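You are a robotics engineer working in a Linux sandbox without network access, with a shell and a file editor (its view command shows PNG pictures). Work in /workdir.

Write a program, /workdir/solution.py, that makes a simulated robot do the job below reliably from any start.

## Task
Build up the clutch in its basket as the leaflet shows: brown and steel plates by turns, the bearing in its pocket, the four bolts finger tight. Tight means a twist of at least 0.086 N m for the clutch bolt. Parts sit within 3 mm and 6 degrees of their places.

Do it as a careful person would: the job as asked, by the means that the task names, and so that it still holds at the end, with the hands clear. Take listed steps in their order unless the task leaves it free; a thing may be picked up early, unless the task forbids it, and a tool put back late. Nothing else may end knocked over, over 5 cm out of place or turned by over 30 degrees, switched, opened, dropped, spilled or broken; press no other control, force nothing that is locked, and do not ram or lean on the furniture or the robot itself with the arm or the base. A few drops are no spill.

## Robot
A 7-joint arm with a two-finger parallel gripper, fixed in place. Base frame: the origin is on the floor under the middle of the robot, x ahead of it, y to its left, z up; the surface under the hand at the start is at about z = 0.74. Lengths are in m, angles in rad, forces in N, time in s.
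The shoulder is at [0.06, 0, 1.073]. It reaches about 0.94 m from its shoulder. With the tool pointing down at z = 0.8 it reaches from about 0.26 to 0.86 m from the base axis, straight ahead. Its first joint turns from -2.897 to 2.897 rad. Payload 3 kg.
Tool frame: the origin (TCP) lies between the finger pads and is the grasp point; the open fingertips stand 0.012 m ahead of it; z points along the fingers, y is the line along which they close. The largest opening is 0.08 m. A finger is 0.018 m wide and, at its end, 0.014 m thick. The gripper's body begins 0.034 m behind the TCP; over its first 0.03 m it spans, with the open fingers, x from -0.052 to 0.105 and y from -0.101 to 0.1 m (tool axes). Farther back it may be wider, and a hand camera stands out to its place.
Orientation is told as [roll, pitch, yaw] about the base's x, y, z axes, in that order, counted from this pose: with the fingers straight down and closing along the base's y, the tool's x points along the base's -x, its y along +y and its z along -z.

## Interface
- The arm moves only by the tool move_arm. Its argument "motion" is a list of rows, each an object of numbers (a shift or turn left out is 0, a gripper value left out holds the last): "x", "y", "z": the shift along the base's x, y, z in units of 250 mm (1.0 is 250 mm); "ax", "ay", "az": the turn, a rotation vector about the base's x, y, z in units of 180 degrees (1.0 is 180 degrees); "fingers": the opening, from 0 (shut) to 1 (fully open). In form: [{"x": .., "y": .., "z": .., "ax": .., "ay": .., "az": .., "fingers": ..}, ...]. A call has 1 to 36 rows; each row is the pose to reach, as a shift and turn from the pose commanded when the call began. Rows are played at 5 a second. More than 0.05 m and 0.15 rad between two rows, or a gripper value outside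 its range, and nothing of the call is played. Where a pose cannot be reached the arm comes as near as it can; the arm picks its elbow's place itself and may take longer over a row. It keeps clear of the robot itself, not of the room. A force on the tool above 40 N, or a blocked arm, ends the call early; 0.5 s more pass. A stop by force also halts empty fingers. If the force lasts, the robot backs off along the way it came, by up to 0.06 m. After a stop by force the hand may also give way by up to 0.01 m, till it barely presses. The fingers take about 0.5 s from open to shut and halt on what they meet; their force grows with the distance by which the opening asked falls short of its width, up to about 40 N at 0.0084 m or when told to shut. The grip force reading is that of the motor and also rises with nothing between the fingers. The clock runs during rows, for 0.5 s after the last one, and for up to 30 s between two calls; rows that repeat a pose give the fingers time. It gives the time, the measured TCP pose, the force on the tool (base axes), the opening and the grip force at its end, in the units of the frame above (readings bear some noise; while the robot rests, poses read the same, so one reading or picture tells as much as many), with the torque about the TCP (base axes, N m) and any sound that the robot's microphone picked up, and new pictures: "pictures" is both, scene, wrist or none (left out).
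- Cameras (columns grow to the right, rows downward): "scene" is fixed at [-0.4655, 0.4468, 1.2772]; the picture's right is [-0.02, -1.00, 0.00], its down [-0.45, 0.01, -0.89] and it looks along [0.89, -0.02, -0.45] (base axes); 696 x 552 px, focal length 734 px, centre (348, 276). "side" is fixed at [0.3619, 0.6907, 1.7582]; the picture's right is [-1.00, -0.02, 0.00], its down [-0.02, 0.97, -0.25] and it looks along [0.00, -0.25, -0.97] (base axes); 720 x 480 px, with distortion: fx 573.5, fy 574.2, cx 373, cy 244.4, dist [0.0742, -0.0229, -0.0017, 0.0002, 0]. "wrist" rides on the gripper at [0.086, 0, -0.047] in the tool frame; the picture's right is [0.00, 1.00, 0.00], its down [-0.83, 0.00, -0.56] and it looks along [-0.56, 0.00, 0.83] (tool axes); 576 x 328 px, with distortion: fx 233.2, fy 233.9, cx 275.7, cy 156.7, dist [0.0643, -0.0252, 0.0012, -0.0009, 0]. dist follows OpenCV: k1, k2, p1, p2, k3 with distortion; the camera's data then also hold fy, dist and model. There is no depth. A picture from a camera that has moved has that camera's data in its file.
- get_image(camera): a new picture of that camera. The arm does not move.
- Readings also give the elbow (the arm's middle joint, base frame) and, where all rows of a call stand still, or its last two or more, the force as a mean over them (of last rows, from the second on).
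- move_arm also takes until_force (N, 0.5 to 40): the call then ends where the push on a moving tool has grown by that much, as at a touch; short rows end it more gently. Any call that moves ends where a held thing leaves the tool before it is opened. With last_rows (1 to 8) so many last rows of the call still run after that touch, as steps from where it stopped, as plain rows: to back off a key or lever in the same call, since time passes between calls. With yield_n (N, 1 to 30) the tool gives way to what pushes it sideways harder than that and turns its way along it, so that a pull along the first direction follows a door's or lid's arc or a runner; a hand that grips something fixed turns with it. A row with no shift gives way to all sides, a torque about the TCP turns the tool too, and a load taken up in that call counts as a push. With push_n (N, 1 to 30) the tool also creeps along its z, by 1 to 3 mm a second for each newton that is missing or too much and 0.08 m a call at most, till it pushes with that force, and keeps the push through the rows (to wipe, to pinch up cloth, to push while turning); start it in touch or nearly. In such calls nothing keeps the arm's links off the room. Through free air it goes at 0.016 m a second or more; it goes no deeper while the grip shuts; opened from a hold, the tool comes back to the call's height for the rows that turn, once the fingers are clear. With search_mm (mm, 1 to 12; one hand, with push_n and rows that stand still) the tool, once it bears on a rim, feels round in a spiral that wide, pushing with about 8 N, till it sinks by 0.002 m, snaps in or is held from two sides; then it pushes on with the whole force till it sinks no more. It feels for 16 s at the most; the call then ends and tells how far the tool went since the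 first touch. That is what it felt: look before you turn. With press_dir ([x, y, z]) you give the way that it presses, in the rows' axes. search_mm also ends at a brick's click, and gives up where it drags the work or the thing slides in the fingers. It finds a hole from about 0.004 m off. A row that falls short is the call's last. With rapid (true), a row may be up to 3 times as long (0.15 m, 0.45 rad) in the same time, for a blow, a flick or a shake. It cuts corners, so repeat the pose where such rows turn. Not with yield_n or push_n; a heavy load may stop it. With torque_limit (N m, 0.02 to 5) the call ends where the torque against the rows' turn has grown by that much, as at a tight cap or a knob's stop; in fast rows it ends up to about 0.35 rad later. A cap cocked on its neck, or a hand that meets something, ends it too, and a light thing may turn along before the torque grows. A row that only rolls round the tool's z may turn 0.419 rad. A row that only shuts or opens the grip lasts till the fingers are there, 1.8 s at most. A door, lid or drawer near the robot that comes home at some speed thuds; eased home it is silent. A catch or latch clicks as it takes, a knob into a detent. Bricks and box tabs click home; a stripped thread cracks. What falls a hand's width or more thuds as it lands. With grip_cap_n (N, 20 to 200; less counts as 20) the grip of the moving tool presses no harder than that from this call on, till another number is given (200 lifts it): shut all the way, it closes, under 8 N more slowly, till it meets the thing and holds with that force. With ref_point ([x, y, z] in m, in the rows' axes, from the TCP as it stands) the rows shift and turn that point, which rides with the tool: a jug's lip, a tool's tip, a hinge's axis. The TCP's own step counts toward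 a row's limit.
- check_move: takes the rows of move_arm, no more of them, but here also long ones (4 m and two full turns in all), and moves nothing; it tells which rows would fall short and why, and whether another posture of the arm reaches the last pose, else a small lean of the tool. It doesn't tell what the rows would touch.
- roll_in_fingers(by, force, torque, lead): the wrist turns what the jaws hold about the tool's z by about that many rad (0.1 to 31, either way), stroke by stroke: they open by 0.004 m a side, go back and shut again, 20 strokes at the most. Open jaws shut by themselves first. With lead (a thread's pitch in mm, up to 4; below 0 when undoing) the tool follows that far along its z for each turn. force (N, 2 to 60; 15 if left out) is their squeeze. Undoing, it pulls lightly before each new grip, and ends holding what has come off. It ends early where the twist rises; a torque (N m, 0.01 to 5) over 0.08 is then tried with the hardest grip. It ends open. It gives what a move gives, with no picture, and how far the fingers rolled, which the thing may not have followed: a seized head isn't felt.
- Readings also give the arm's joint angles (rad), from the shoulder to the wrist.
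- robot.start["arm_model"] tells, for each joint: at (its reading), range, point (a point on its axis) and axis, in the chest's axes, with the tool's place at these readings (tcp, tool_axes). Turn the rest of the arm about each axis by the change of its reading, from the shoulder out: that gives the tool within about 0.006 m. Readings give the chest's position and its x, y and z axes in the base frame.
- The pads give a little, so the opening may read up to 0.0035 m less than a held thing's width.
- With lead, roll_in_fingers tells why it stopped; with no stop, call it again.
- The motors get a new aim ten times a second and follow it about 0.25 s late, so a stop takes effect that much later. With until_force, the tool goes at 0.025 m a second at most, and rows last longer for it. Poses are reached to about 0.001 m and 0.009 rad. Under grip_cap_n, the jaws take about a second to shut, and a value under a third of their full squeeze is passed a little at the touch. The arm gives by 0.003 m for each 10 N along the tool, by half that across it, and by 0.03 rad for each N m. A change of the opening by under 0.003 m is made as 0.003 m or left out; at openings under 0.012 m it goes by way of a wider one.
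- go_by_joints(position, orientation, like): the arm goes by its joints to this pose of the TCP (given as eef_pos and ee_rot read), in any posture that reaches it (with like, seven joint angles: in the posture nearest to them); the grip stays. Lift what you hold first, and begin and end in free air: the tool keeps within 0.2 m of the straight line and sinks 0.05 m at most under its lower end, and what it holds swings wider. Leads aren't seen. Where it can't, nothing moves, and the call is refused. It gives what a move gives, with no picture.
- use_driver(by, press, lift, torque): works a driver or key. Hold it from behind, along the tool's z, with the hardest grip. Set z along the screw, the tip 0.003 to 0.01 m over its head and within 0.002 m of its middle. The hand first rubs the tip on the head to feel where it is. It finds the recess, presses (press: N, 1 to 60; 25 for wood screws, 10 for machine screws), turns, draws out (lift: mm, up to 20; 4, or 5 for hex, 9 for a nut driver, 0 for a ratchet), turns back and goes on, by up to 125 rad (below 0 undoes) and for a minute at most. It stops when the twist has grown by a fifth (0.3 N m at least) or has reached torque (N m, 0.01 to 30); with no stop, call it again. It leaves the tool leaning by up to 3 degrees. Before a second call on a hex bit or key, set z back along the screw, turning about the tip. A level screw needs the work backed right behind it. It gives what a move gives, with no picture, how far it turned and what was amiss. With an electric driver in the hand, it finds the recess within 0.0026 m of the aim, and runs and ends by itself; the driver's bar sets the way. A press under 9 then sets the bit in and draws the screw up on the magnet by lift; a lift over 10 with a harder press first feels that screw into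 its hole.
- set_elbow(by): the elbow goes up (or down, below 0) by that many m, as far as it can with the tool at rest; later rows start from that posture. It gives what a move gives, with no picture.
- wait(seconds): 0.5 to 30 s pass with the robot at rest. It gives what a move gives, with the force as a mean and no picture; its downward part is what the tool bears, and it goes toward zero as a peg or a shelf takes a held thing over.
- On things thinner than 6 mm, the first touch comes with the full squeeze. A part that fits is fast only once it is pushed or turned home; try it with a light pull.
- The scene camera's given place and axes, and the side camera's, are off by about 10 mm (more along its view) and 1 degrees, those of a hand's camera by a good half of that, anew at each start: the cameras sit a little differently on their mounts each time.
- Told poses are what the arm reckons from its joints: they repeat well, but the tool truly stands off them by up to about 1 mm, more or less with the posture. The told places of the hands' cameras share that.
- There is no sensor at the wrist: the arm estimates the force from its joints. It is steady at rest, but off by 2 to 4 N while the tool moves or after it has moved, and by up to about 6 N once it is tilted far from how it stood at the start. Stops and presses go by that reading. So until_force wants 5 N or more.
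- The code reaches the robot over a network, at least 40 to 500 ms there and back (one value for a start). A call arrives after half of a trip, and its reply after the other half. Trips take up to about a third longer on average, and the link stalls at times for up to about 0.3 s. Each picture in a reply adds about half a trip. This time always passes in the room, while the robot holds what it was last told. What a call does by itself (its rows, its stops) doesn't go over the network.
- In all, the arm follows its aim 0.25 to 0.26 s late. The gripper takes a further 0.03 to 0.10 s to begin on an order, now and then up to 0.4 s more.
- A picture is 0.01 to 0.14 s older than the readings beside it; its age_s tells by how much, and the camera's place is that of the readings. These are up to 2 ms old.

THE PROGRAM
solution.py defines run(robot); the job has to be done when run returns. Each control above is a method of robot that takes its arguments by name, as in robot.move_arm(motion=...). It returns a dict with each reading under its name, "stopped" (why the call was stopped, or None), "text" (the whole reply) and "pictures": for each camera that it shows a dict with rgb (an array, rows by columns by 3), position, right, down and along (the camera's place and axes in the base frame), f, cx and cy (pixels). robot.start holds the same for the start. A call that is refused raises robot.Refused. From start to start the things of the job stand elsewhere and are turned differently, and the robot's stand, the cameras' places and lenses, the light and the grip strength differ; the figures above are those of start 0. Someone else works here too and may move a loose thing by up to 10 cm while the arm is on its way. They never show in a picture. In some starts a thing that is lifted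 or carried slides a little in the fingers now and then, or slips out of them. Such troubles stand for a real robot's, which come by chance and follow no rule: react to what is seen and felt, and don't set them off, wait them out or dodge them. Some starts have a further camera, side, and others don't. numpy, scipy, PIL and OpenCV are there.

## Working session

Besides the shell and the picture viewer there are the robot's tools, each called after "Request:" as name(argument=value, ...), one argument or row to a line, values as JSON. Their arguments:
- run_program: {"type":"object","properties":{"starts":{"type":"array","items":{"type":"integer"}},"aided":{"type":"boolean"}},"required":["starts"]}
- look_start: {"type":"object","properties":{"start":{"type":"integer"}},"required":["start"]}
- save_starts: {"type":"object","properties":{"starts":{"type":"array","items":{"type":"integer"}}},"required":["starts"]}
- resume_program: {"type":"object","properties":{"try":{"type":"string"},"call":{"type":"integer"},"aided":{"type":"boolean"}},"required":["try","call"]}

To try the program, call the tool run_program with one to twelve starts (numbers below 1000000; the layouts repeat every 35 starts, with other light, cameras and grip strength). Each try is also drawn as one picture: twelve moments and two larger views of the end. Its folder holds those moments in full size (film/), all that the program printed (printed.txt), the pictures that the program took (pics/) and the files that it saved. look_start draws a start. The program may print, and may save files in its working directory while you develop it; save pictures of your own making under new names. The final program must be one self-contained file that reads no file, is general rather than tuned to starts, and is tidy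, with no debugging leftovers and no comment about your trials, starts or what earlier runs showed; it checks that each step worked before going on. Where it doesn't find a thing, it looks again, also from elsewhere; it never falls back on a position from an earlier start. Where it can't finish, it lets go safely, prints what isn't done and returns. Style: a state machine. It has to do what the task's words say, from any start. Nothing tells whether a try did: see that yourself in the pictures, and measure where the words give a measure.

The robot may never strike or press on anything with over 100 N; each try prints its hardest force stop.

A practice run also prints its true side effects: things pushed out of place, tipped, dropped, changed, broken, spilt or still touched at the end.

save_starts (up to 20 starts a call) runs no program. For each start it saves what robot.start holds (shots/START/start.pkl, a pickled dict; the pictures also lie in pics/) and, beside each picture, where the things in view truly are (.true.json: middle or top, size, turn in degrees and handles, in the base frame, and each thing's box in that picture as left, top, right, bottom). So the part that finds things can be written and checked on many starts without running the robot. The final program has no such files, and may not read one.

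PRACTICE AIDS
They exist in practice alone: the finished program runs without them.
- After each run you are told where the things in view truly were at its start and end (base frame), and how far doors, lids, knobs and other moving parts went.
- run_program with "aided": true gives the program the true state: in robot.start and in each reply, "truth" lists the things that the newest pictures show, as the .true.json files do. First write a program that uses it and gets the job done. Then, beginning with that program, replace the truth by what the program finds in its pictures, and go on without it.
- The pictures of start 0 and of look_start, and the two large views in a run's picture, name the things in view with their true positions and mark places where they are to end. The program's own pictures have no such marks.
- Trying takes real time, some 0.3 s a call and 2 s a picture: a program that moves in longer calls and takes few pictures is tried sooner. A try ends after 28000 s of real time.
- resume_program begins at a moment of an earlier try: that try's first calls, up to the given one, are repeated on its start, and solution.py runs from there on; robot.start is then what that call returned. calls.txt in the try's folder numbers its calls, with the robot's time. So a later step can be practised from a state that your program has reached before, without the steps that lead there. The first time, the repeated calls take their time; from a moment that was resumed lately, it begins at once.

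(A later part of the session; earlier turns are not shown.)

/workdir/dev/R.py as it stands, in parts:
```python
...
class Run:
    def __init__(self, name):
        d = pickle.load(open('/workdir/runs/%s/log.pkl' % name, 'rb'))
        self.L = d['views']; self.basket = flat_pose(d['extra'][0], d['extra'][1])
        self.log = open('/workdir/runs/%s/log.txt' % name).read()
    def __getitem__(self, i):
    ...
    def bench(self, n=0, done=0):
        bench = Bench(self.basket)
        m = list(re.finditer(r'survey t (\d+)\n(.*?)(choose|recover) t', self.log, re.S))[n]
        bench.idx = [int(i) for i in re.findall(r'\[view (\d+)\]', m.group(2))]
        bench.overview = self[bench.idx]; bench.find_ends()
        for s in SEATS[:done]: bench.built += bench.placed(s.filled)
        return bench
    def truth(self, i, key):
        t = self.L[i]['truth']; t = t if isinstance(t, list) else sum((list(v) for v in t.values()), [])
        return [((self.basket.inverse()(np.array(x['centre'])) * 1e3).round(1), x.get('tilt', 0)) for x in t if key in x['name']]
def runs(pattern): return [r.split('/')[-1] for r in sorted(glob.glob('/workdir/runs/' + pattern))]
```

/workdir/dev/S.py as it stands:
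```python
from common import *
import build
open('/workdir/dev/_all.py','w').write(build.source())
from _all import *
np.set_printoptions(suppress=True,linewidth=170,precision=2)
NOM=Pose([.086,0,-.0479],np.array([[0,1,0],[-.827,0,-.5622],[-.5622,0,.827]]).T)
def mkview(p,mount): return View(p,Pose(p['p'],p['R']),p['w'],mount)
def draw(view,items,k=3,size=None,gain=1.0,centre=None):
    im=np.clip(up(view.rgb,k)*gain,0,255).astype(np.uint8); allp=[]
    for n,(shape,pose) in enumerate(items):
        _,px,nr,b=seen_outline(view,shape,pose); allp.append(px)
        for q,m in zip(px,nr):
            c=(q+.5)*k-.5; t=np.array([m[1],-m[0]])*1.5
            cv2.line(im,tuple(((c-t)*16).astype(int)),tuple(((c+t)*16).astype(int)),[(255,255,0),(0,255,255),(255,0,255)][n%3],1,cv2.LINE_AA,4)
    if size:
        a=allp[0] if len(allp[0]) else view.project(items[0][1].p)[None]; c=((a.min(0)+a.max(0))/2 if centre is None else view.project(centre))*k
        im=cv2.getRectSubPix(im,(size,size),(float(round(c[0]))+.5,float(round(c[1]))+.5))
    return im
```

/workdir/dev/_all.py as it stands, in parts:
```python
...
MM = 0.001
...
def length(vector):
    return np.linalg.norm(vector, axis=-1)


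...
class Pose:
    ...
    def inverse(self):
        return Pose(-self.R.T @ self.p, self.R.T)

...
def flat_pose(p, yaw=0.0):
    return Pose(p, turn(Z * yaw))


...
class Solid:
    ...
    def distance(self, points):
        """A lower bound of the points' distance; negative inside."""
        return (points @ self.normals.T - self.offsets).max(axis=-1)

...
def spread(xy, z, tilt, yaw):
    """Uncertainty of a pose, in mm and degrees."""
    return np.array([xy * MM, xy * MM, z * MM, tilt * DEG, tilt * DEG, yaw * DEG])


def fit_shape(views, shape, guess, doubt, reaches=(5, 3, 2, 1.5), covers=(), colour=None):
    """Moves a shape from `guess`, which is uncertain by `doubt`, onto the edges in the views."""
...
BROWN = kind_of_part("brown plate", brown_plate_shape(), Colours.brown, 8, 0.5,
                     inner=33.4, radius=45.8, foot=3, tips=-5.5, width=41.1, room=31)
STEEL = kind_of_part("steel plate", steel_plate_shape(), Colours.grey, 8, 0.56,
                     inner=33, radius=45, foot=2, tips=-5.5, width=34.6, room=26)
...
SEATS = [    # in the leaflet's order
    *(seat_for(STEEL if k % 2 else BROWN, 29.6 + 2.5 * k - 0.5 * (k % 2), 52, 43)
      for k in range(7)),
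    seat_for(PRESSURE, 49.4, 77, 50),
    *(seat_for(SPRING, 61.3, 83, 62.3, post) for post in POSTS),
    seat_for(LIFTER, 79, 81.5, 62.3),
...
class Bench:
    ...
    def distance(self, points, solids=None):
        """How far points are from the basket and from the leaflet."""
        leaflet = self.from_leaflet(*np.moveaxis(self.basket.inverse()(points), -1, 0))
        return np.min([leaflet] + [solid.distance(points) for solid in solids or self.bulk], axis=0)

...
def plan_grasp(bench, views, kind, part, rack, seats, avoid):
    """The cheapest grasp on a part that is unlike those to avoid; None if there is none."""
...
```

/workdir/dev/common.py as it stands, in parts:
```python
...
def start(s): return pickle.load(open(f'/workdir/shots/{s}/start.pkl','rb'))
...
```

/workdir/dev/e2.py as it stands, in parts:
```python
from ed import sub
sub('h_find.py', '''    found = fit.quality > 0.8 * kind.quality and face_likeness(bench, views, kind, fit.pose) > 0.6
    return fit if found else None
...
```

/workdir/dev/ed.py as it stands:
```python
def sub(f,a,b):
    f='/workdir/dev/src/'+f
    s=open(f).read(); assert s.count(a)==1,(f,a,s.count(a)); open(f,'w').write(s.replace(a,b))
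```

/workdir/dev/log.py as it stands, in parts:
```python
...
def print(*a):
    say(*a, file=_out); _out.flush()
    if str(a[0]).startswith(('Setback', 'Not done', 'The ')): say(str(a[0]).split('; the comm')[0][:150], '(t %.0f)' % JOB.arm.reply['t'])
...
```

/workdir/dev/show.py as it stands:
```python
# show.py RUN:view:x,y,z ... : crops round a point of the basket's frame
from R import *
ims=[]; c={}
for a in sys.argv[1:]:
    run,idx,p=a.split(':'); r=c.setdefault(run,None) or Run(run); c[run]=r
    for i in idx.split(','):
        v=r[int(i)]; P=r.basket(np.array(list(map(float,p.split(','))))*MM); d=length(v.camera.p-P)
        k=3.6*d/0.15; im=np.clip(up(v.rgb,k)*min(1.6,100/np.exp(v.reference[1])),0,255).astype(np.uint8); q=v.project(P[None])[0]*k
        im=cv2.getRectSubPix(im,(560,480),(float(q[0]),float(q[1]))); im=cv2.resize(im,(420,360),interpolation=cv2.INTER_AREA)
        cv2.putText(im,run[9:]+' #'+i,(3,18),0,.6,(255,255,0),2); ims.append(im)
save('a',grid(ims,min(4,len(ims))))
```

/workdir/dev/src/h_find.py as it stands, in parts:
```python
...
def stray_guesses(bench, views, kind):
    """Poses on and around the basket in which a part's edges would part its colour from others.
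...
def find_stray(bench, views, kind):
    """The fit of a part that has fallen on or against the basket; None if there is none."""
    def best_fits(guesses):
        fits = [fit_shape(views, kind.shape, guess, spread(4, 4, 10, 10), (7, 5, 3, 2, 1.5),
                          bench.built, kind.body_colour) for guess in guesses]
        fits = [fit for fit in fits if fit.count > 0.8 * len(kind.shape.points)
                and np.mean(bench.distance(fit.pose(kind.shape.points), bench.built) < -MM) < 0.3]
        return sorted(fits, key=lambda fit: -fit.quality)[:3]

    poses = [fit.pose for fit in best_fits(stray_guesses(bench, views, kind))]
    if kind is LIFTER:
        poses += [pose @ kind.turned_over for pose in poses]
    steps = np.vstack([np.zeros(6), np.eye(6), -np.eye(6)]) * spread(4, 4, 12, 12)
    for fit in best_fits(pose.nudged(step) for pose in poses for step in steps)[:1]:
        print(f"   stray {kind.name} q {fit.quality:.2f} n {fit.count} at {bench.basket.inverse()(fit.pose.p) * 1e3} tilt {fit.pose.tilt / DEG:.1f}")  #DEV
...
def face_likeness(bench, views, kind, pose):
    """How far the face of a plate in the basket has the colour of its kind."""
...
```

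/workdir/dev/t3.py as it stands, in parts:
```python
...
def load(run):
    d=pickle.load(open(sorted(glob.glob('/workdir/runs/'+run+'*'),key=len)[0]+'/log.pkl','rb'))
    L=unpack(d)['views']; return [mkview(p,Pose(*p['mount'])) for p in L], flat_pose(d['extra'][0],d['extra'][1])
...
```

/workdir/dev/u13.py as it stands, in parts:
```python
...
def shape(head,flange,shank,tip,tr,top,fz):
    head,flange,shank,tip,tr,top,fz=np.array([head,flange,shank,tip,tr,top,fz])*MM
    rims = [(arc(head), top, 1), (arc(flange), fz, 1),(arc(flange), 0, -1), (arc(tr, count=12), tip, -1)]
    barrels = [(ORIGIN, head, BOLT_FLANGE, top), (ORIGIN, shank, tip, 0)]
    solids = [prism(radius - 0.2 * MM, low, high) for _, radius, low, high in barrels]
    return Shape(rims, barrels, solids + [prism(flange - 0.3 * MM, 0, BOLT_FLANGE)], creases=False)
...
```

Request:
run_program(
  starts=[0,3],
  aided=true,
)

```text
start 0: the program ran to its end; ended at 1420 s after 730 calls; force stops 1, the hardest at 40 N; side effects: none; picture: runs/043_start0/film.png
truly, at the start (base frame, m): friction plate middle [0.325, 0.377, 0.752], turned -45.0 degrees; steel plate middle [0.464, 0.203, 0.751], turned -41.0 degrees; friction plate middle [0.161, 0.535, 0.752], turned -45.0 degrees; steel plate middle [0.553, 0.299, 0.751], turned -46.0 degrees; friction plate middle [0.255, 0.629, 0.752], turned -45.0 degrees; steel plate middle [0.67, 0.412, 0.748], turned -46.0 degrees; friction plate middle [0.349, 0.723, 0.752], turned -45.0 degrees; pressure plate middle [0.473, 0.595, 0.749], turned -126.0 degrees; clutch spring middle [0.325, 0.541, 0.752], turned -136.0 degrees; clutch spring middle [0.421, 0.668, 0.752], turned -20.0 degrees; clutch spring middle [0.338,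 0.598, 0.752], turned 101.0 degrees; clutch spring middle [0.269, 0.527, 0.752], turned 157.0 degrees; lifter plate middle [0.225, 0.413, 0.749], turned -45.0 degrees; release bearing middle [0.409, 0.32, 0.745], turned -154.0 degrees; clutch bolt middle [0.436, 0.364, 0.748], turned -98.0 degrees; clutch bolt middle [0.455, 0.4, 0.748], turned 32.0 degrees
truly, at the end (base frame, m): friction plate middle [0.421, 0.482, 0.768], turned 0.0 degrees; steel plate middle [0.422, 0.474, 0.798], turned -93.0 degrees; friction plate middle [0.161, 0.535, 0.752], turned -45.0 degrees; steel plate middle [0.553, 0.295, 0.751], turned 135.0 degrees; friction plate middle [0.255, 0.629, 0.752], turned -45.0 degrees; steel plate middle [0.596, 0.405, 0.748], turned -60.0 degrees; friction plate middle [0.349, 0.723, 0.752], turned -45.0 degrees; pressure plate middle [0.473, 0.595, 0.749], turned -126.0 degrees; clutch spring middle [0.325, 0.541, 0.752], turned -136.0 degrees; clutch spring middle [0.421, 0.668, 0.752], turned -20.0 degrees; clutch spring middle [0.338, 0.598, 0.752], turned 101.0 degrees; clutch spring middle [0.269, 0.527, 0.752], turned 157.0 degrees; lifter plate middle [0.225, 0.413, 0.749], turned -45.0 degrees; release bearing middle [0.409, 0.32, 0.745], turned -154.0 degrees; clutch bolt middle [0.436, 0.364, 0.748], turned -98.0 degrees; clutch bolt middle [0.455, 0.4, 0.748], turned 32.0 degrees
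Setback: the brown plate does not sit in its place (t 106)
Setback: the steel plate does not sit in its place (t 198)
Setback: the steel plate does not go in (t 345)
Setback: the steel plate does not go in (t 412)
Setback: the steel plate does not go in (t 471)
Setback: the steel plate does not go in (t 548)
Setback: the steel plate does not go in (t 631)
Setback: the steel plate does not go in (t 784)
Setback: the steel plate has slipped out of the fingers (t 1140)
Setback: the steel plate does not go in (t 1263)
Setback: the steel plate does not go in (t 1342)
Setback: the steel plate does not go in (t 1397)
Not done: (t 1420)

start 3: the program ran to its end; ended at 1641 s after 1064 calls; force stops 1, the hardest at 40 N; side effects: none; picture: runs/043_start3/film.png
truly, at the start (base frame, m): friction plate middle [0.216, 0.34, 0.752], turned -42.0 degrees; steel plate middle [0.374, 0.188, 0.751], turned -49.0 degrees; friction plate middle [0.054, 0.5, 0.752], turned -45.0 degrees; steel plate middle [0.466, 0.275, 0.751], turned -46.0 degrees; friction plate middle [0.156, 0.601, 0.752], turned -45.0 degrees; steel plate middle [0.573, 0.379, 0.75], turned -57.0 degrees; friction plate middle [0.243, 0.688, 0.752], turned -45.0 degrees; pressure plate middle [0.432, 0.551, 0.749], turned -122.0 degrees; clutch spring middle [0.382, 0.685, 0.752], turned -71.0 degrees; clutch spring middle [0.29, 0.556, 0.752], turned -142.0 degrees; clutch spring middle [0.352, 0.625, 0.752], turned 41.0 degrees; clutch spring middle [0.52, 0.464, 0.752], turned -7.0 degrees; lifter plate middle [0.185, 0.469, 0.743], turned -45.0 degrees; release bearing middle [0.292, 0.26, 0.745], turned -86.0 degrees; clutch bolt middle [0.326, 0.355, 0.748], turned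 -10.0 degrees; clutch bolt middle [0.374, 0.375, 0.748], turned -9.0 degrees
truly, at the end (base frame, m): friction plate middle [0.315, 0.445, 0.767], turned 0.0 degrees; steel plate middle [0.315, 0.447, 0.77], turned -90.0 degrees; friction plate middle [0.315, 0.447, 0.775], turned -90.0 degrees; steel plate middle [0.315, 0.446, 0.777], turned -91.0 degrees; friction plate middle [0.156, 0.601, 0.752], turned -45.0 degrees; steel plate middle [0.314, 0.446, 0.772], turned 89.0 degrees; friction plate middle [0.243, 0.688, 0.752], turned -45.0 degrees; pressure plate middle [0.432, 0.551, 0.749], turned -122.0 degrees; clutch spring middle [0.382, 0.685, 0.752], turned -71.0 degrees; clutch spring middle [0.29, 0.556, 0.752], turned -142.0 degrees; clutch spring middle [0.352, 0.625, 0.752], turned 41.0 degrees; clutch spring middle [0.52, 0.464, 0.752], turned -7.0 degrees; lifter plate middle [0.185, 0.469, 0.743], turned -45.0 degrees; release bearing middle [0.292, 0.26, 0.745], turned -86.0 degrees; clutch bolt middle [0.326, 0.355, 0.748], turned -10.0 degrees; clutch bolt middle [0.374, 0.375, 0.748], turned -9.0 degrees
Setback: the brown plate does not sit in its place (t 107)
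Setback: the steel plate does not sit in its place (t 204)
Setback: the steel plate does not go in (t 376)
Setback: the steel plate does not sit in its place (t 465)
Setback: the steel plate does not sit in its place (t 521)
Setback: the brown plate does not sit in its place (t 615)
Setback: the brown plate does not sit in its place (t 670)
Setback: the steel plate does not sit in its place (t 764)
Setback: the steel plate does not sit in its place (t 817)
Setback: no steel plate is in sight (t 894)
Setback: no steel plate is in sight (t 976)
Setback: no steel plate is in sight (t 1058)
Setback: no viewpoint is within reach (t 1113)
Setback: no steel plate is in sight (t 1180)
Setback: no steel plate is in sight (t 1264)
Setback: no steel plate is in sight (t 1345)
Setback: no steel plate is in sight (t 1426)
Setback: no steel plate is in sight (t 1509)
Setback: no viewpoint is within reach (t 1568)
Setback: no steel plate is in sight (t 1636)
Not done: (t 1641)
```

```bash
cd /workdir/dev; for s in 0 3; do echo "=== $s"; grep -v -E '^   \[t ' ../runs/043_start$s/log.txt | grep -v -E "measure .* q 0\.[0-4]|^   (hover|hold same|in hand|off by|rack|release|truly)|^(choose|examine|carry|check_hold|set_in|plan|recover) t" | sed 's/  */ /g' | tr '\n' '~' | sed 's/~ \[view \([0-9]*\)\]/ v\1/g' | tr '~' '\n' | cut -c1-135 | head -$((s==0?62:105)); done
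```

```text
=== 0
find_basket t 0 v0 v1 v2 v3 v4 v5 v6
survey t 29 v7 v8 v9 v10 v11 v12
 measure brown plate q 0.73 at [-141.5 -6.35 12.97] tilt 0.8
 measure brown plate q 0.67 at [-13.18 221.98 12.75] tilt 0.3
 measure brown plate q 0.71 at [119.97 221.72 12.65] tilt 0.6
 measure brown plate q 0.74 at [-145.85 221.91 13.4 ] tilt 0.5 v13 v14
 measure brown plate q 0.82 at [-141.55 -6.38 13.22] tilt 0.0
 grasp cost 1.26 own 0.00 final True twist -10 lean 0 r 461 yaw 0 room 31 obstruction 0.00 tips 7.7
pick t 63 v15 v16 v17
MISALIGN brown plate by 26 deg 3 mm
verify t 92 v18
 seated q 0.34 n 88 off [ 0.27 0.31 11.98 -0.09 0.35 3.04]
 face 0.45 n 34 v19
 seated q 0.31 n 180 off [ 0.17 -0.04 12.61 -1.3 -1.46 5.4 ]
 face 0.44 n 68 v20
 seated q 0.30 n 271 off [ 0.27 0.01 12.51 -0.98 1.1 7.53]
 face 0.41 n 102
Setback: the brown plate does not sit in its place
search_basket t 109 v21 v22 v23 v24 v25
 caught q 0.66 n 854 at [ 0.26 -2.27 52.37] tilt 0.1 yaw 19
 face 1.00 n 216
work_in t 126
verify t 142 v26
 seated q 0.60 n 91 off [ 0.73 -0.35 -0.1 0.38 0.81 -2.08]
 face 0.79 n 34
 measure steel plate q 0.77 at [-166.24 -228.15 12.16] tilt 0.3
 measure steel plate q 0.82 at [ -35.04 -222.85 11.94] tilt 0.1
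 measure steel plate q 0.80 at [ 126.84 -225.81 9.31] tilt 9.1 v27 v28
 measure steel plate q 0.81 at [-166.54 -228.11 11.86] tilt 0.1
 grasp cost 1.22 own 0.00 final True twist 112 lean 0 r 453 yaw 94 room 26 obstruction 0.00 tips 6.3
pick t 156 v29 v30 v31
MISALIGN steel plate by 35 deg 3 mm
verify t 184 v32
 seated q 0.35 n 122 off [-0. 0.03 9.94 -1.81 -0.78 -1.26]
 face 0.83 n 36 v33
 seated q 0.35 n 243 off [-0.04 -0.05 9.98 -2.94 -1.09 -5.31]
 face 0.74 n 72 v34
 seated q 0.34 n 369 off [-0.04 -0.01 9.91 -1.42 0.56 -6.97]
 face 0.66 n 108
Setback: the steel plate does not sit in its place
search_basket t 201 v35 v36 v37 v38 v39
 caught q 0.24 n 684 at [-0.33 -0.71 45.04] tilt 2.1 yaw -19
 stray steel plate q 0.35 n 628 at [-7.24 -8.6 61.82] tilt 30.0
survey t 219 v40 v41 v42 v43 v44 v45 v46
 measure steel plate q 0.78 at [ -34.95 -222.69 11.86] tilt 0.2
 measure steel plate q 0.75 at [ 127.18 -225.8 8.67] tilt 8.9 v47 v48
 measure steel plate q 0.89 at [ 127.11 -226.08 9.5 ] tilt 9.0
 grasp cost 3.70 own 0.60 final False twist 100 lean 9 r 701 yaw 88 room 23 obstruction 0.00 tips 5.9
 measure brown plate q 0.68 at [-12.72 222.06 12.27] tilt 0.3
 measure brown plate q 0.76 at [120.63 221.99 13.07] tilt 0.4
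 measure brown plate q 0.71 at [-145.72 221.91 12.38] tilt 0.7
pick t 266 v49
put_down t 283 v50 v51
 measure steel plate q 0.88 at [ 99.04 -227.03 12.27] tilt 0.3
 grasp cost 0.70 own 0.00 final True twist 101 lean 0 r 709 yaw 90 room 26 obstruction 0.00 tips 6.7
pick t 297 v52 v53 v54
 part at [ 1.83 -0.36 88.2 ]
 searched, part at [ 1.48 0.42 86. ]
Setback: the steel plate does not go in
put_down t 348 v55 v56
 measure steel plate q 0.84 at [ 98.08 -228.33 11.77] tilt 0.3
 grasp cost 0.82 own 0.00 final True twist -78 lean 0 r 709 yaw -90 room 26 obstruction 0.00 tips 6.2
=== 3
find_basket t 0 v0 v1 v2 v3 v4 v5 v6
survey t 30 v7 v8 v9 v10 v11 v12
 measure brown plate q 0.68 at [-144.37 -6.06 13.03] tilt 0.6
 measure brown plate q 0.75 at [119.63 222.17 12.74] tilt 0.8
 measure brown plate q 0.69 at [ -3.32 221.89 12.23] tilt 0.3
 measure brown plate q 0.85 at [-146.46 221.15 13.98] tilt 0.2 v13 v14
 measure brown plate q 0.80 at [-144.53 -6.53 12.99] tilt 0.1
 grasp cost 1.26 own 0.00 final True twist -17 lean 0 r 374 yaw 3 room 31 obstruction 0.00 tips 7.4
pick t 66 v15 v16 v17
MISALIGN brown plate by 26 deg 3 mm
verify t 96 v18
 seated q 0.34 n 120 off [ 0.06 0.37 6. 0.3 -0.49 -0.99]
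 face 0.00 n 38 v19
 seated q 0.30 n 211 off [ 0.08 0.36 5.95 0.31 0.67 -2.7 ]
 face 0.23 n 73 v20
 seated q 0.28 n 304 off [ 0.09 0.37 5.86 0.64 -0. -1.31]
 face 0.29 n 108
Setback: the brown plate does not sit in its place
search_basket t 111 v21 v22 v23 v24 v25
 caught q 0.68 n 853 at [-0.38 -2.18 52.39] tilt 0.0 yaw 18
 face 0.99 n 221
work_in t 130
verify t 148 v26
 seated q 0.61 n 109 off [ 0.37 -0.6 -0.1 0.39 -0.38 1.26]
 face 0.98 n 38
 measure steel plate q 0.78 at [ -13.23 -228.07 11.48] tilt 0.1
 measure steel plate q 0.79 at [-139.64 -224.43 11.58] tilt 0.4
 measure steel plate q 0.81 at [ 136.2 -229.87 11.03] tilt 11.1 v27 v28
 measure steel plate q 0.87 at [-139.81 -224.7 11.96] tilt 0.2
 grasp cost 1.19 own 0.00 final True twist 100 lean 0 r 366 yaw 86 room 26 obstruction 0.00 tips 6.4
pick t 163 v29 v30 v31
MISALIGN steel plate by 35 deg 3 mm
verify t 192 v32
 seated q 0.38 n 129 off [-0.23 0.64 3.04 0.11 0.03 6.94]
 face 0.54 n 38 v33
 seated q 0.26 n 250 off [-0.06 0.4 2.14 -0.17 -0.03 -2.52]
 face 0.66 n 74 v34
 seated q 0.25 n 370 off [ 0.06 0.03 2.98 0.58 -0.42 -10.21]
 face 0.62 n 110
Setback: the steel plate does not sit in its place
search_basket t 207 v35 v36 v37 v38 v39
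 caught q 0.28 n 689 at [ 0.33 0.79 45.23] tilt 1.9 yaw 18
 stray steel plate q 0.35 n 813 at [-0.09 -5.55 67.49] tilt 30.4
survey t 226 v40 v41 v42 v43 v44 v45 v46
 measure steel plate q 0.80 at [ -13.14 -228.15 12.1 ] tilt 0.1
 measure steel plate q 0.87 at [ 135.99 -230.2 10.36] tilt 11.0 v47 v48
 measure steel plate q 0.89 at [ 136.22 -229.99 10.34] tilt 11.0
 grasp cost 3.67 own 0.60 final False twist 86 lean 11 r 602 yaw 78 room 23 obstruction 0.00 tips 6.5
 measure brown plate q 0.67 at [ -3.3 221.37 12.2 ] tilt 0.4
 measure brown plate q 0.73 at [120.11 222.18 12.23] tilt 0.5
 measure brown plate q 0.75 at [-146.32 221.43 12.19] tilt 0.5
pick t 276 v49
put_down t 293 v50 v51
 measure steel plate q 0.84 at [ 128.61 -225.99 8.68] tilt 8.9
 grasp cost 3.69 own 0.60 final False twist 99 lean 9 r 594 yaw 90 room 23 obstruction 0.00 tips 5.1
pick t 308 v52
put_down t 320 v53 v54
 measure steel plate q 0.89 at [ 99.95 -226.07 11.63] tilt 0.3
 grasp cost 0.81 own 0.00 final True twist -81 lean 0 r 601 yaw -90 room 26 obstruction 0.00 tips 6.1
pick t 335 v55 v56 v57
 part at [ 0.8 0.58 84.8 ]
 searched, part at [-5.07 2.85 80.6 ]
Setback: the steel plate does not go in
put_down t 379 v58 v59
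 measure steel plate q 0.90 at [ 100.46 -225.86 11.92] tilt 0.1
 grasp cost 0.68 own 0.00 final True twist 98 lean 0 r 602 yaw 90 room 26 obstruction 0.00 tips 6.4
pick t 398 v60 v61 v62
 part at [-0.17 0.03 68.26]
 searched, part at [ 0.33 -0.32 50.86]
verify t 453 v63
 seated q 0.76 n 139 off [ 0.15 -0.25 16.3 -0.83 -1.49 -6.57]
 face 1.00 n 38 v64
 seated q 0.78 n 274 off [ 0.19 -0.34 16.22 0.2 2.29 -7.48]
 face 0.96 n 75 v65
 seated q 0.76 n 410 off [ 0.19 -0.28 16.13 -0.26 2.55 -8.58]
 face 0.94 n 111
Setback: the steel plate does not sit in its place
search_basket t 468 v66 v67 v68 v69 v70
 caught q 0.75 n 688 at [-0.05 -0.27 47.81] tilt 0.1 yaw -0
 face 1.00 n 224
work_in t 488
verify t 509 v71
 seated q 0.57 n 133 off [ 0.16 0.43 14.58 0.29 -1.24 2.4 ]
 face 1.00 n 38 v72
 seated q 0.51 n 261 off [ 0.11 0.33 14.46 2.94 -1.15 2.09]
 face 1.00 n 74 v73
 seated q 0.49 n 393 off [ 0.16 0.23 14.4 2.28 -0.79 1.25]
 face 1.00 n 110
Setback: the steel plate does not sit in its place
search_basket t 525 v74 v75 v76 v77 v78
 caught q 0.74 n 700 at [ 0.3 0.02 45.95] tilt 0.1 yaw 16
 face 1.00 n 217
work_in t 543
verify t 562 v79
 seated q 0.48 n 126 off [-0.09 0.36 1.08 0.43 -0.11 -8.76]
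 face 1.00 n 38 v80 v81
 measure brown plate q 0.81 at [-146.93 221.59 13.36] tilt 0.1
 grasp cost 0.50 own 0.00 final True twist 44 lean 0 r 500 yaw 90 room 31 obstruction 0.00 tips 7.8
pick t 574 v82 v83 v84
MISALIGN brown plate by 9 deg 0 mm
verify t 604 v85
 seated q 0.32 n 120 off [-0.5 0.72 3.98 2.03 0.39 -2.93]
 face 0.28 n 37 v86
 seated q 0.27 n 339 off [ 0.17 -0.14 16.17 -3.15 0.35 6.71]
 face 0.36 n 76 v87
```

```bash
cd /workdir/dev; python3 show.py 043_start0:35,36,37,39:0,0,60 043_start3:35,36,37,39:0,0,60; python3 - <<'EOF'
from R import *
for n in ('043_start0','043_start3'):
    r = Run(n); print(n, [t for t in r.truth(36,'steel') if length(t[0][:2])<60])
EOF
grep -v -E '^   \[t ' ../runs/043_start3/log.txt | grep -E "caught|work_in|MISAL|Setback|stray|seated" | sed 's/  */ /g' | cut -c1-100 | sed -n 36,70p
```

```text
043_start0 [(array([-6.1, -6.9, 56.8]), 38)]
043_start3 [(array([ 1.1, -2.8, 62.6]), 32)]
work_in t 638
 seated q 0.29 n 123 off [ 0.06 0.74 3.91 0.76 -1.07 1.2 ]
 seated q 0.27 n 204 off [ 0.08 -0.02 1.97 -0.86 -0.38 8.51]
 seated q 0.29 n 300 off [ 0.72 -0.79 -5.4 0.77 2.36 0.14]
Setback: the brown plate does not sit in its place
 caught q 0.68 n 852 at [ 0.57 -0.28 52.3 ] tilt 0.1 yaw 18
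work_in t 692
 seated q 0.65 n 117 off [ 0.34 0.83 1.71 3.05 -1.05 -0.29]
 seated q 0.61 n 208 off [ 0.14 0.67 1.14 1.33 -5.32 2.55]
MISALIGN steel plate by 27 deg 0 mm
 seated q 0.44 n 147 off [ 0.1 -0.13 15.31 -0.37 1.16 0.87]
 seated q 0.34 n 303 off [ 0.11 -0.17 15.29 0.85 2.03 0.01]
 seated q 0.33 n 376 off [ 0.14 0.09 4.13 -2.73 0.51 12.93]
Setback: the steel plate does not sit in its place
 caught q 0.76 n 703 at [-1.19 0.82 45.77] tilt 0.3 yaw 20
work_in t 786
 seated q 0.67 n 132 off [ -0.21 -0.28 2.1 0.18 0.32 -16.48]
 seated q 0.67 n 262 off [ -0.12 -0.31 1.84 0.5 1.47 -16.83]
 seated q 0.65 n 384 off [ -0.03 -0.22 1.7 -0.83 4.05 -17.68]
Setback: the steel plate does not sit in its place
 caught q 0.29 n 782 at [-0.21 0.09 53.56] tilt 0.5 yaw -1
 stray steel plate q 0.24 n 553 at [ -1.16 -13.54 54.8 ] tilt 25.8
Setback: no steel plate is in sight
 caught q 0.29 n 674 at [-0.13 0.22 43.27] tilt 1.0 yaw -6
 stray steel plate q 0.24 n 521 at [-14.94 -2.95 53.7 ] tilt 26.1
Setback: no steel plate is in sight
 caught q 0.28 n 673 at [-0.38 -0.4 43.75] tilt 1.3 yaw -6
 stray steel plate q 0.24 n 503 at [ 1.09 -13.69 53.32] tilt 24.5
Setback: no steel plate is in sight
 caught q 0.28 n 655 at [-1.02 0.65 44.6 ] tilt 1.5 yaw 1
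 stray steel plate q 0.24 n 550 at [-13.94 -3.65 54.69] tilt 22.9
Setback: no viewpoint is within reach
Setback: no steel plate is in sight
 caught q 0.29 n 666 at [-0.11 -0.63 43.99] tilt 1.3 yaw 6
 stray steel plate q 0.23 n 531 at [ 0.36 -13.79 53.58] tilt 24.5
```

View /workdir/v/a.png

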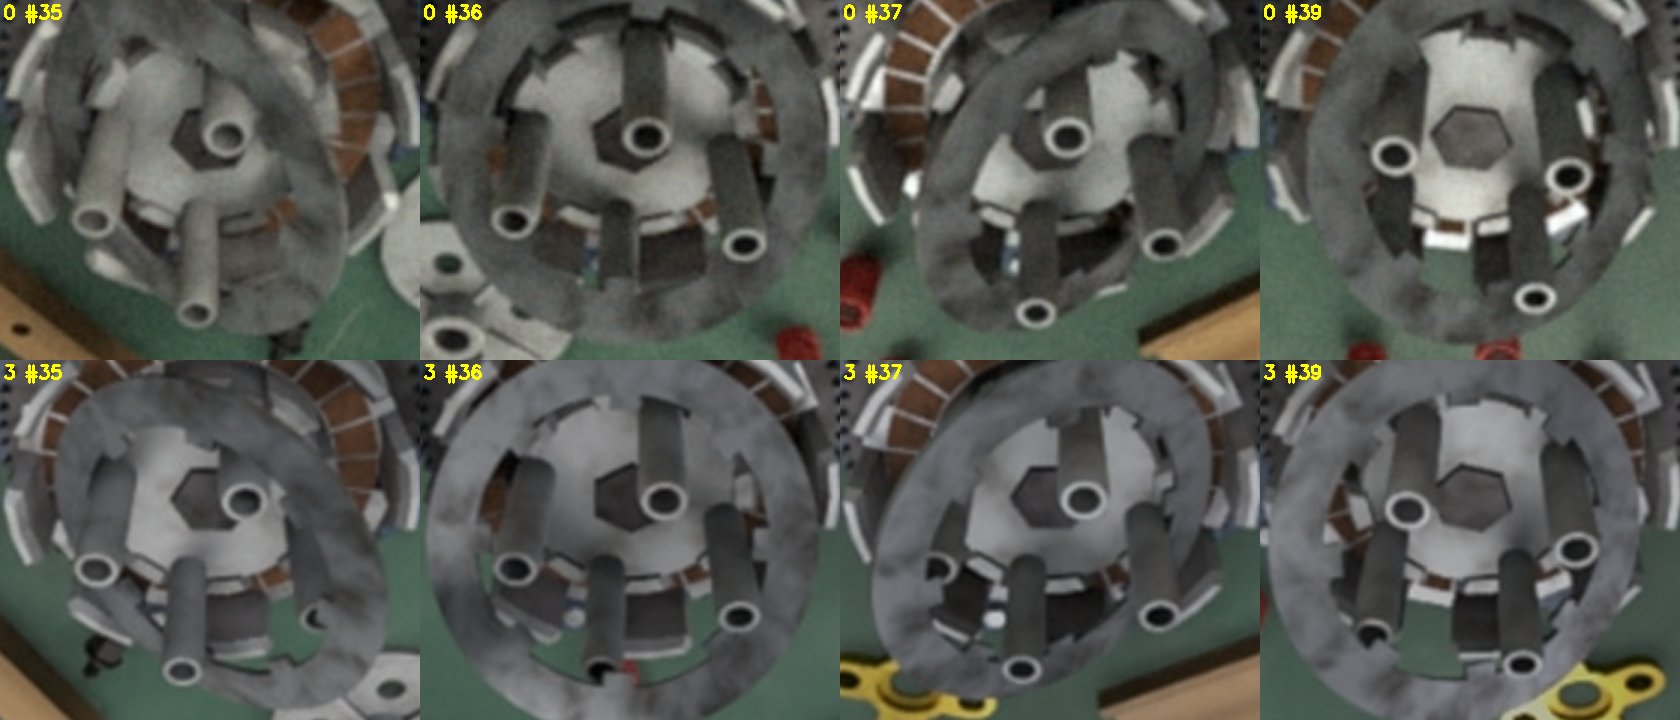

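```bash
cd /workdir/dev; cat > z7.py <<'EOF'
from R import *
for name in runs('02[89]*') + runs('03[0-3]*') + runs('03[89]*'):
    L = open('/workdir/runs/%s/log.txt' % name).read()
    if 'DROP' in L: continue
    try: d = pickle.load(open('/workdir/runs/%s/log.pkl' % name, 'rb'))
    except Exception: continue
    if not d['extra']: continue
    basket = flat_pose(d['extra'][0], d['extra'][1])
    for m in re.finditer(r'Setback: ([^\n]*(?:slipped|held thing|left the)[^\n]*)', L):
        pre = L[:m.start()]
        kind = re.findall(r'measure ([a-z ]+) q[^\n]*\nplan', pre)[-1]
        state = re.findall(r'\n([a-z_]+) t \d+', pre)[-1]
        p = np.array(re.findall(r'n\d+ p \[([^\]]*)\]', pre)[-1].split(), float) * MM
        k = re.search(r'(stray|measure) %s q 0\.[4-9]\d[^\n]*' % kind, L[m.end():])
        print(name, kind, '|', state, (basket.inverse()(p) * 1e3).round(), m.group(1)[-45:-20] if 'stopped' in m.group(1) else '', '|', k and re.sub(' +', ' ', k.group(0))[:70])
EOF
timeout 560 python3 z7.py | cut -c1-190
```

```text
Traceback (most recent call last):
  File "/workdir/dev/z7.py", line 11, in <module>
    kind = re.findall(r'measure ([a-z ]+) q[^\n]*\nplan', pre)[-1]
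           ~~~~~~~~~~~~~~~~~~~~~~~~~~~~~~~~~~~~~~~~~~~~~~~~~~~^^^^
IndexError: list index out of range
```

```bash
cd /workdir/dev; sed -i "s/kind = re.findall(r'measure (\[a-z \]+) q\[^\\\\n\]\*\\\\nplan', pre)\[-1\]/kind = (['?'] + re.findall(r'(?:measure|stray) ([a-z ]+) q[^\\\\n]*\\\\n(?:   .*\\\\n)*?plan', pre))[-1]/" z7.py; sed -i "s/runs('02\[89\]\*') + runs('03\[0-3\]\*')/runs('029*') + runs('03[0-3]*')/" z7.py; timeout 560 python3 z7.py | cut -c1-190
```

```text
031_start34 brown plate | put_down [-144.  223.   53.]  | measure brown plate q 0.66 at [-67.54 198.03 12.28] tilt 0.2
038_start93 bolt | carry [-112. -119.   64.] l; the commanded pose is  | stray bolt q 0.62 n 238 at [-25.47 -66.07 8.83] tilt 113.6
039_start117 steel plate | put_down [  28. -218.   53.]  | measure steel plate q 0.92 at [ 143.71 -147.99 1.92] tilt 0.1
039_start120 bolt | carry [-128. -123.   64.] l; the commanded pose is  | stray bolt q 0.62 n 258 at [ 47.79 -75.53 7.65] tilt 101.3
039_start121 spring | pick [-73.  89.  52.] l; the commanded pose is  | stray spring q 0.75 n 298 at [-25.42 90.58 11.95] tilt 0.1
```

```bash
cd /workdir/dev; grep -L DROP ../runs/0{29,30,31,32,33,38,39}_*/log.txt > ok.txt; wc -l < ok.txt; cat ok.txt | xargs grep -h -E "^Setback|^The .* slid" | cut -c1-110 | sed 's/row [0-9]*/row N/' | sort | uniq -c | sort -rn | head -24; sed -i "s/(?:slipped|held thing|left the)/(?:slipped|the held|left the|leaves|slid)/; s/if not d\['extra'\]: continue/if not d['extra']: print(name, 'no extra'); continue/" z7.py; timeout 560 python3 z7.py | cut -c1-170
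```

```text
37
     36 Setback: the fingers missed the steel plate
     31 Setback: no steel plate is in sight
     19 Setback: the steel plate cannot be reached
     13 Setback: there is no place to put the brown plate down
     12 Setback: no bearing is in sight
      9 Setback: the bolt is not where it was
      6 Setback: no bolt is in sight
      2 Setback: the spring is not where it was
      2 Setback: the hand was stopped on its way up: stopped in row N: the force on the tool passed its limit at 40 N 
      2 Setback: the bearing is not where it was
      1 The spring has slid in the fingers.
      1 The lifter plate has slid in the fingers.
      1 Setback: the steel plate is not where it was
      1 Setback: the steel plate is not under the hand
      1 Setback: the steel plate has slipped out of the fingers
      1 Setback: the steel plate does not sit in its place
      1 Setback: the lifter plate is not where it was
      1 Setback: the hand was stopped on its way up: stopped in row N: the held thing left the tool; the commanded pos
      1 Setback: the hand was stopped on its way up: stopped in row N: the force on the tool passed its limit at 52 N 
      1 Setback: the hand was stopped on its way up: stopped in row N: the force on the tool passed its limit at 50 N 
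      1 Setback: the fingers missed the brown plate
      1 Setback: the fingers do not get at the steel plate
      1 Setback: the fingers do not get at the brown plate
      1 Setback: the fingers do not get at the bolt
031_start34 brown plate | put_down [-144.  223.   53.]  | measure brown plate q 0.66 at [-67.54 198.03 12.28] tilt 0.2
038_start93 bolt | carry [-112. -119.   64.] l; the commanded pose is  | stray bolt q 0.62 n 238 at [-25.47 -66.07 8.83] tilt 113.6
039_start117 steel plate | put_down [  28. -218.   53.]  | measure steel plate q 0.92 at [ 143.71 -147.99 1.92] tilt 0.1
039_start120 bolt | carry [-128. -123.   64.] l; the commanded pose is  | stray bolt q 0.62 n 258 at [ 47.79 -75.53 7.65] tilt 101.3
039_start121 spring | pick [-73.  89.  52.] l; the commanded pose is  | stray spring q 0.75 n 298 at [-25.42 90.58 11.95] tilt 0.1
```

```bash
cd /workdir/dev; cat > z7.py <<'EOF'
import re, glob, numpy as np
n = 0
for f in sorted(glob.glob('/workdir/runs/0[123]*/log.txt')):
    L = open(f).read()
    if 'DROP' in L or 'part at' not in L or 'find_basket t 0' not in L: continue
    P = lambda s: np.array(re.findall(r'n\d+ p \[([^\]]*)\]', s)[-1].split(), float)
    try: c = P(L[:L.index('part at')]); n += 1
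    except IndexError: continue
    for m in re.finditer(r'(Setback: [^\n]*(?:slipped|held thing)|The [a-z ]+ has slid)', L):
        pre = L[:m.start()]
        pl = pre.rfind('grasp cost')
        kind = (['?'] + re.findall(r'(?:measure|stray) ([a-z ]+) q', pre[:pl]))[-1]
        state = (['?'] + re.findall(r'\n([a-z_]+) t \d+', pre))[-1]
        pk = pre.rfind('\npick t'); q = re.findall(r'n\d+ p \[([^\]]*)\][^\n]* g [1-9]\d', pre[pk:])
        print(f.split('/')[-2], kind, state, 'slid' if 'slid' in m.group(1) else 'OUT', 'from basket %.0f' % np.hypot(*(P(pre) - c)[:2]), 'z %.0f' % (P(pre)[2] - 740))
print(n)
EOF
python3 z7.py
```

```text
026_start59 steel plate pick OUT from basket 258 z 45
027_start36 bolt check_hold slid from basket 25 z 122
027_start36 bolt check_hold slid from basket 2 z 123
027_start39 bolt check_hold slid from basket 9 z 111
027_start39 bolt check_hold slid from basket 26 z 122
027_start39 bolt check_hold slid from basket 28 z 125
027_start39 bolt check_hold slid from basket 26 z 122
027_start39 bolt check_hold slid from basket 25 z 123
027_start39 bolt check_hold slid from basket 26 z 124
027_start47 spring check_hold slid from basket 25 z 119
027_start47 spring check_hold slid from basket 25 z 121
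027_start53 bolt check_hold slid from basket 24 z 122
027_start53 bolt check_hold slid from basket 25 z 123
027_start53 bolt check_hold slid from basket 25 z 124
027_start53 bolt check_hold slid from basket 25 z 122
027_start53 bolt check_hold slid from basket 24 z 123
027_start53 bolt check_hold slid from basket 25 z 123
027_start53 bolt check_hold slid from basket 25 z 122
027_start53 bolt check_hold slid from basket 25 z 123
027_start53 bolt check_hold slid from basket 24 z 123
027_start53 bolt check_hold slid from basket 25 z 123
027_start62 bolt check_hold slid from basket 25 z 122
027_start68 lifter plate carry OUT from basket 124 z 100
028_start73 lifter plate pick OUT from basket 132 z 39
028_start76 bearing carry OUT from basket 108 z 97
028_start77 bearing carry OUT from basket 54 z 120
028_start78 bearing carry OUT from basket 2 z 110
031_start34 brown plate put_down OUT from basket 266 z 52
038_start101 spring check_hold slid from basket 26 z 119
038_start93 bolt carry OUT from basket 164 z 64
039_start117 steel plate put_down OUT from basket 219 z 53
039_start120 bolt carry OUT from basket 177 z 65
039_start121 spring pick OUT from basket 114 z 52
039_start121 lifter plate check_hold slid from basket 0 z 105
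64
```

```bash
cd /workdir/dev; cat > e9.py <<'EOF'
from ed import sub
sub('h_find.py', '''        fits = [fit_shape(views, kind.shape, guess, spread(4, 4, 10, 10), (7, 5, 3, 2, 1.5),
                          bench.built, kind.body_colour) for guess in guesses]
        fits = [fit for fit in fits if fit.count > 0.8 * len(kind.shape.points)
                and np.mean(bench.distance(fit.pose(kind.shape.points), bench.built) < -MM) < 0.3]
        return sorted(fits, key=lambda fit: -fit.quality)[:3]

    poses = [fit.pose for fit in best_fits(stray_guesses(bench, views, kind))]
''', '''        fits = [fit_shape(views, kind.shape, guess, spread(4, 4, 10, 10), (7, 5, 3, 2, 1.5),
                          bench.covers if kind.ring else bench.built, kind.body_colour)
                for guess in guesses]
        return sorted(filter(plausible, fits), key=lambda fit: -fit.quality)[:3]

    def plausible(fit):
        sunk = bench.distance(fit.pose(kind.shape.points), bench.built) < -MM
        return fit.count > 0.8 * len(kind.shape.points) and sunk.mean() < (0.6 if kind.ring else 0.3)

    poses = [fit.pose for fit in best_fits(stray_guesses(bench, views, kind))]
''')
EOF
python3 e9.py; cat > z8.py <<'EOF'
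from R import *
import time
for name in ('043_start0', '043_start3', '040_start116'):
    r = Run(name); b = r.bench(0)
    for m in list(re.finditer(r'search_basket t (\d+)\n((?:   .*\n)*)', r.log))[:10]:
        idx = [int(i) for i in re.findall(r'\[view (\d+)\]', m.group(2))]
        if len(idx) < 5: continue
        tr = r.L[idx[0]]['truth'] and [t for k in ('steel', 'friction') for t in r.truth(idx[0], k) if length(t[0][:2]) < 60 and t[0][2] > 44]
        print(name, idx[0], tr)
        for kind in (STEEL, BROWN):
            f = find_stray(b, r[idx], kind)
            if f is not None:
                face_likeness(b, r[idx], kind, f.pose)
                plan_grasp(b, r[idx], kind, f.pose, None, SEATS[1:2] if kind is STEEL else SEATS[:1], [])
EOF
timeout 570 python3 z8.py | sed 's/  */ /g' | cut -c1-130
```

```text
043_start0 21 [(array([-0.4, -2.6, 50.8]), 0)]
 stray steel plate q 0.36 n 182 at [36.63 13.07 29.81] tilt 74.0
 stray brown plate q 0.66 n 853 at [ 0.26 -2.29 52.36] tilt 0.2
 face 1.00 n 216
 grasp cost 7.10 own 4.00 final False twist -11 lean 0 r 602 yaw -3 room 31 obstruction 0.00 tips 51.3
043_start0 35 [(array([-6.1, -6.9, 56.8]), 38)]
 stray steel plate q 0.56 n 780 at [-5.93 -6.51 58.11] tilt 37.6
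 face 1.00 n 226
 grasp cost 6.14 own 3.00 final False twist 128 lean 38 r 613 yaw 137 room 23 obstruction 0.00 tips 65.3
 stray brown plate q 0.29 n 247 at [-23.84 66.9 -0.01] tilt 93.6
043_start0 122 [(array([-6.1, -6.9, 56.8]), 38)]
 stray steel plate q 0.55 n 796 at [-5.7 -6.46 58.1 ] tilt 37.8
 face 1.00 n 227
 grasp cost 6.14 own 3.00 final False twist 127 lean 38 r 614 yaw 137 room 23 obstruction 0.00 tips 65.1
 stray brown plate q 0.26 n 319 at [-9.77 67.16 15.54] tilt 91.6
043_start3 21 [(array([-0.3, -2.9, 50.6]), 0)]
 stray steel plate q 0.32 n 213 at [-12.27 -1.03 51.82] tilt 96.2
 stray brown plate q 0.68 n 850 at [-0.43 -2.18 52.4 ] tilt 0.1
 face 0.99 n 221
 grasp cost 7.11 own 4.00 final False twist -19 lean 0 r 513 yaw -4 room 31 obstruction 0.00 tips 51.4
043_start3 35 [(array([ 1.1, -2.8, 62.6]), 32)]
 stray steel plate q 0.51 n 814 at [ 0.53 -3.62 63.92] tilt 32.0
 stray brown plate q 0.26 n 601 at [-1.97 -0.31 43.98] tilt 18.7
043_start3 66 [(array([ 1.1, -0. , 44.6]), 0), (array([ 0.4, -0.7, 46.6]), 0)]
 stray steel plate q 0.36 n 216 at [ -2.28 -22.59 39.94] tilt 90.7
 stray brown plate q 0.23 n 271 at [ 23.73 -60.85 13.24] tilt 93.2
043_start3 74 [(array([ 1.1, -0. , 44.6]), 0)]
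 stray steel plate q 0.47 n 752 at [ 0.15 -0.03 48.36] tilt 5.3
 stray brown plate q 0.51 n 308 at [ 20.61 -98.62 46.34] tilt 71.4
 face 0.70 n 219
 grasp cost 3.56 own 0.35 final False twist -77 lean 62 r 516 yaw -55 room 31 obstruction 0.00 tips 28.2
043_start3 88 [(array([ 0.4, 0.7, 50.6]), 0)]
 stray steel plate q 0.32 n 242 at [-26.27 -20.05 43.25] tilt 91.5
 stray brown plate q 0.70 n 845 at [ 0.51 0.58 52.27] tilt 0.2
 face 1.00 n 224
043_start3 96 [(array([ 0.4, -0.7, 50.6]), 0)]
 stray steel plate q 0.36 n 184 at [37.66 14.86 29.22] tilt 74.6
 stray brown plate q 0.68 n 852 at [ 0.61 -0.34 52.26] tilt 0.1
 face 0.99 n 223
 grasp cost 7.04 own 4.00 final False twist 70 lean 0 r 514 yaw 86 room 31 obstruction 0.00 tips 51.2
043_start3 111 [(array([-1. , 0.7, 44.6]), 0)]
 stray steel plate q 0.33 n 762 at [-0.35 1.59 51.03] tilt 11.2
 stray brown plate q 0.31 n 581 at [-38.32 105.28 87.98] tilt 23.6
043_start3 119 []
 stray steel plate q 0.29 n 199 at [-21.49 -4.28 41.9 ] tilt 86.1
 stray brown plate q 0.52 n 310 at [ 20.84 -99.2 44.1 ] tilt 71.6
 face 0.70 n 220
 grasp cost 1.37 own 0.70 final True twist -77 lean 72 r 517 yaw -48 room 31 obstruction 0.00 tips 26.9
043_start3 137 []
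 stray steel plate q 0.30 n 242 at [-0.83 30.13 41.78] tilt 85.6
 stray brown plate q 0.27 n 151 at [ 22.03 -72.2 8.04] tilt 95.3
043_start3 155 []
 stray steel plate q 0.31 n 192 at [ 3.93 7.39 46.47] tilt 100.0
 stray brown plate q 0.49 n 263 at [ 40.34 -94.14 45.62] tilt 64.6
 face 0.65 n 214
 grasp cost 0.89 own 0.00 final True twist -90 lean 65 r 536 yaw -81 room 31 obstruction 0.00 tips 33.4
040_start116 13 None
 stray steel plate q 0.43 n 197 at [ 7.18 0.83 41.98] tilt 92.5
 stray brown plate q 0.23 n 509 at [ 16.49 -64.45 11.06] tilt 2.2
040_start116 21 None
 stray steel plate q 0.32 n 281 at [ 10.72 -26.91 35.4 ] tilt 100.6
 stray brown plate q 0.54 n 308 at [ -8.02 -100.82 39.89] tilt 78.2
 face 0.52 n 221
 grasp cost 4.08 own 0.95 final False twist -88 lean 68 r 657 yaw -113 room 26 obstruction 0.00 tips 32.8
040_start116 44 None
 stray steel plate q 0.32 n 163 at [-10.58 -4.5 40.71] tilt 92.0
 stray brown plate q 0.30 n 326 at [ -2.71 -76.52 5.08] tilt 90.3
```

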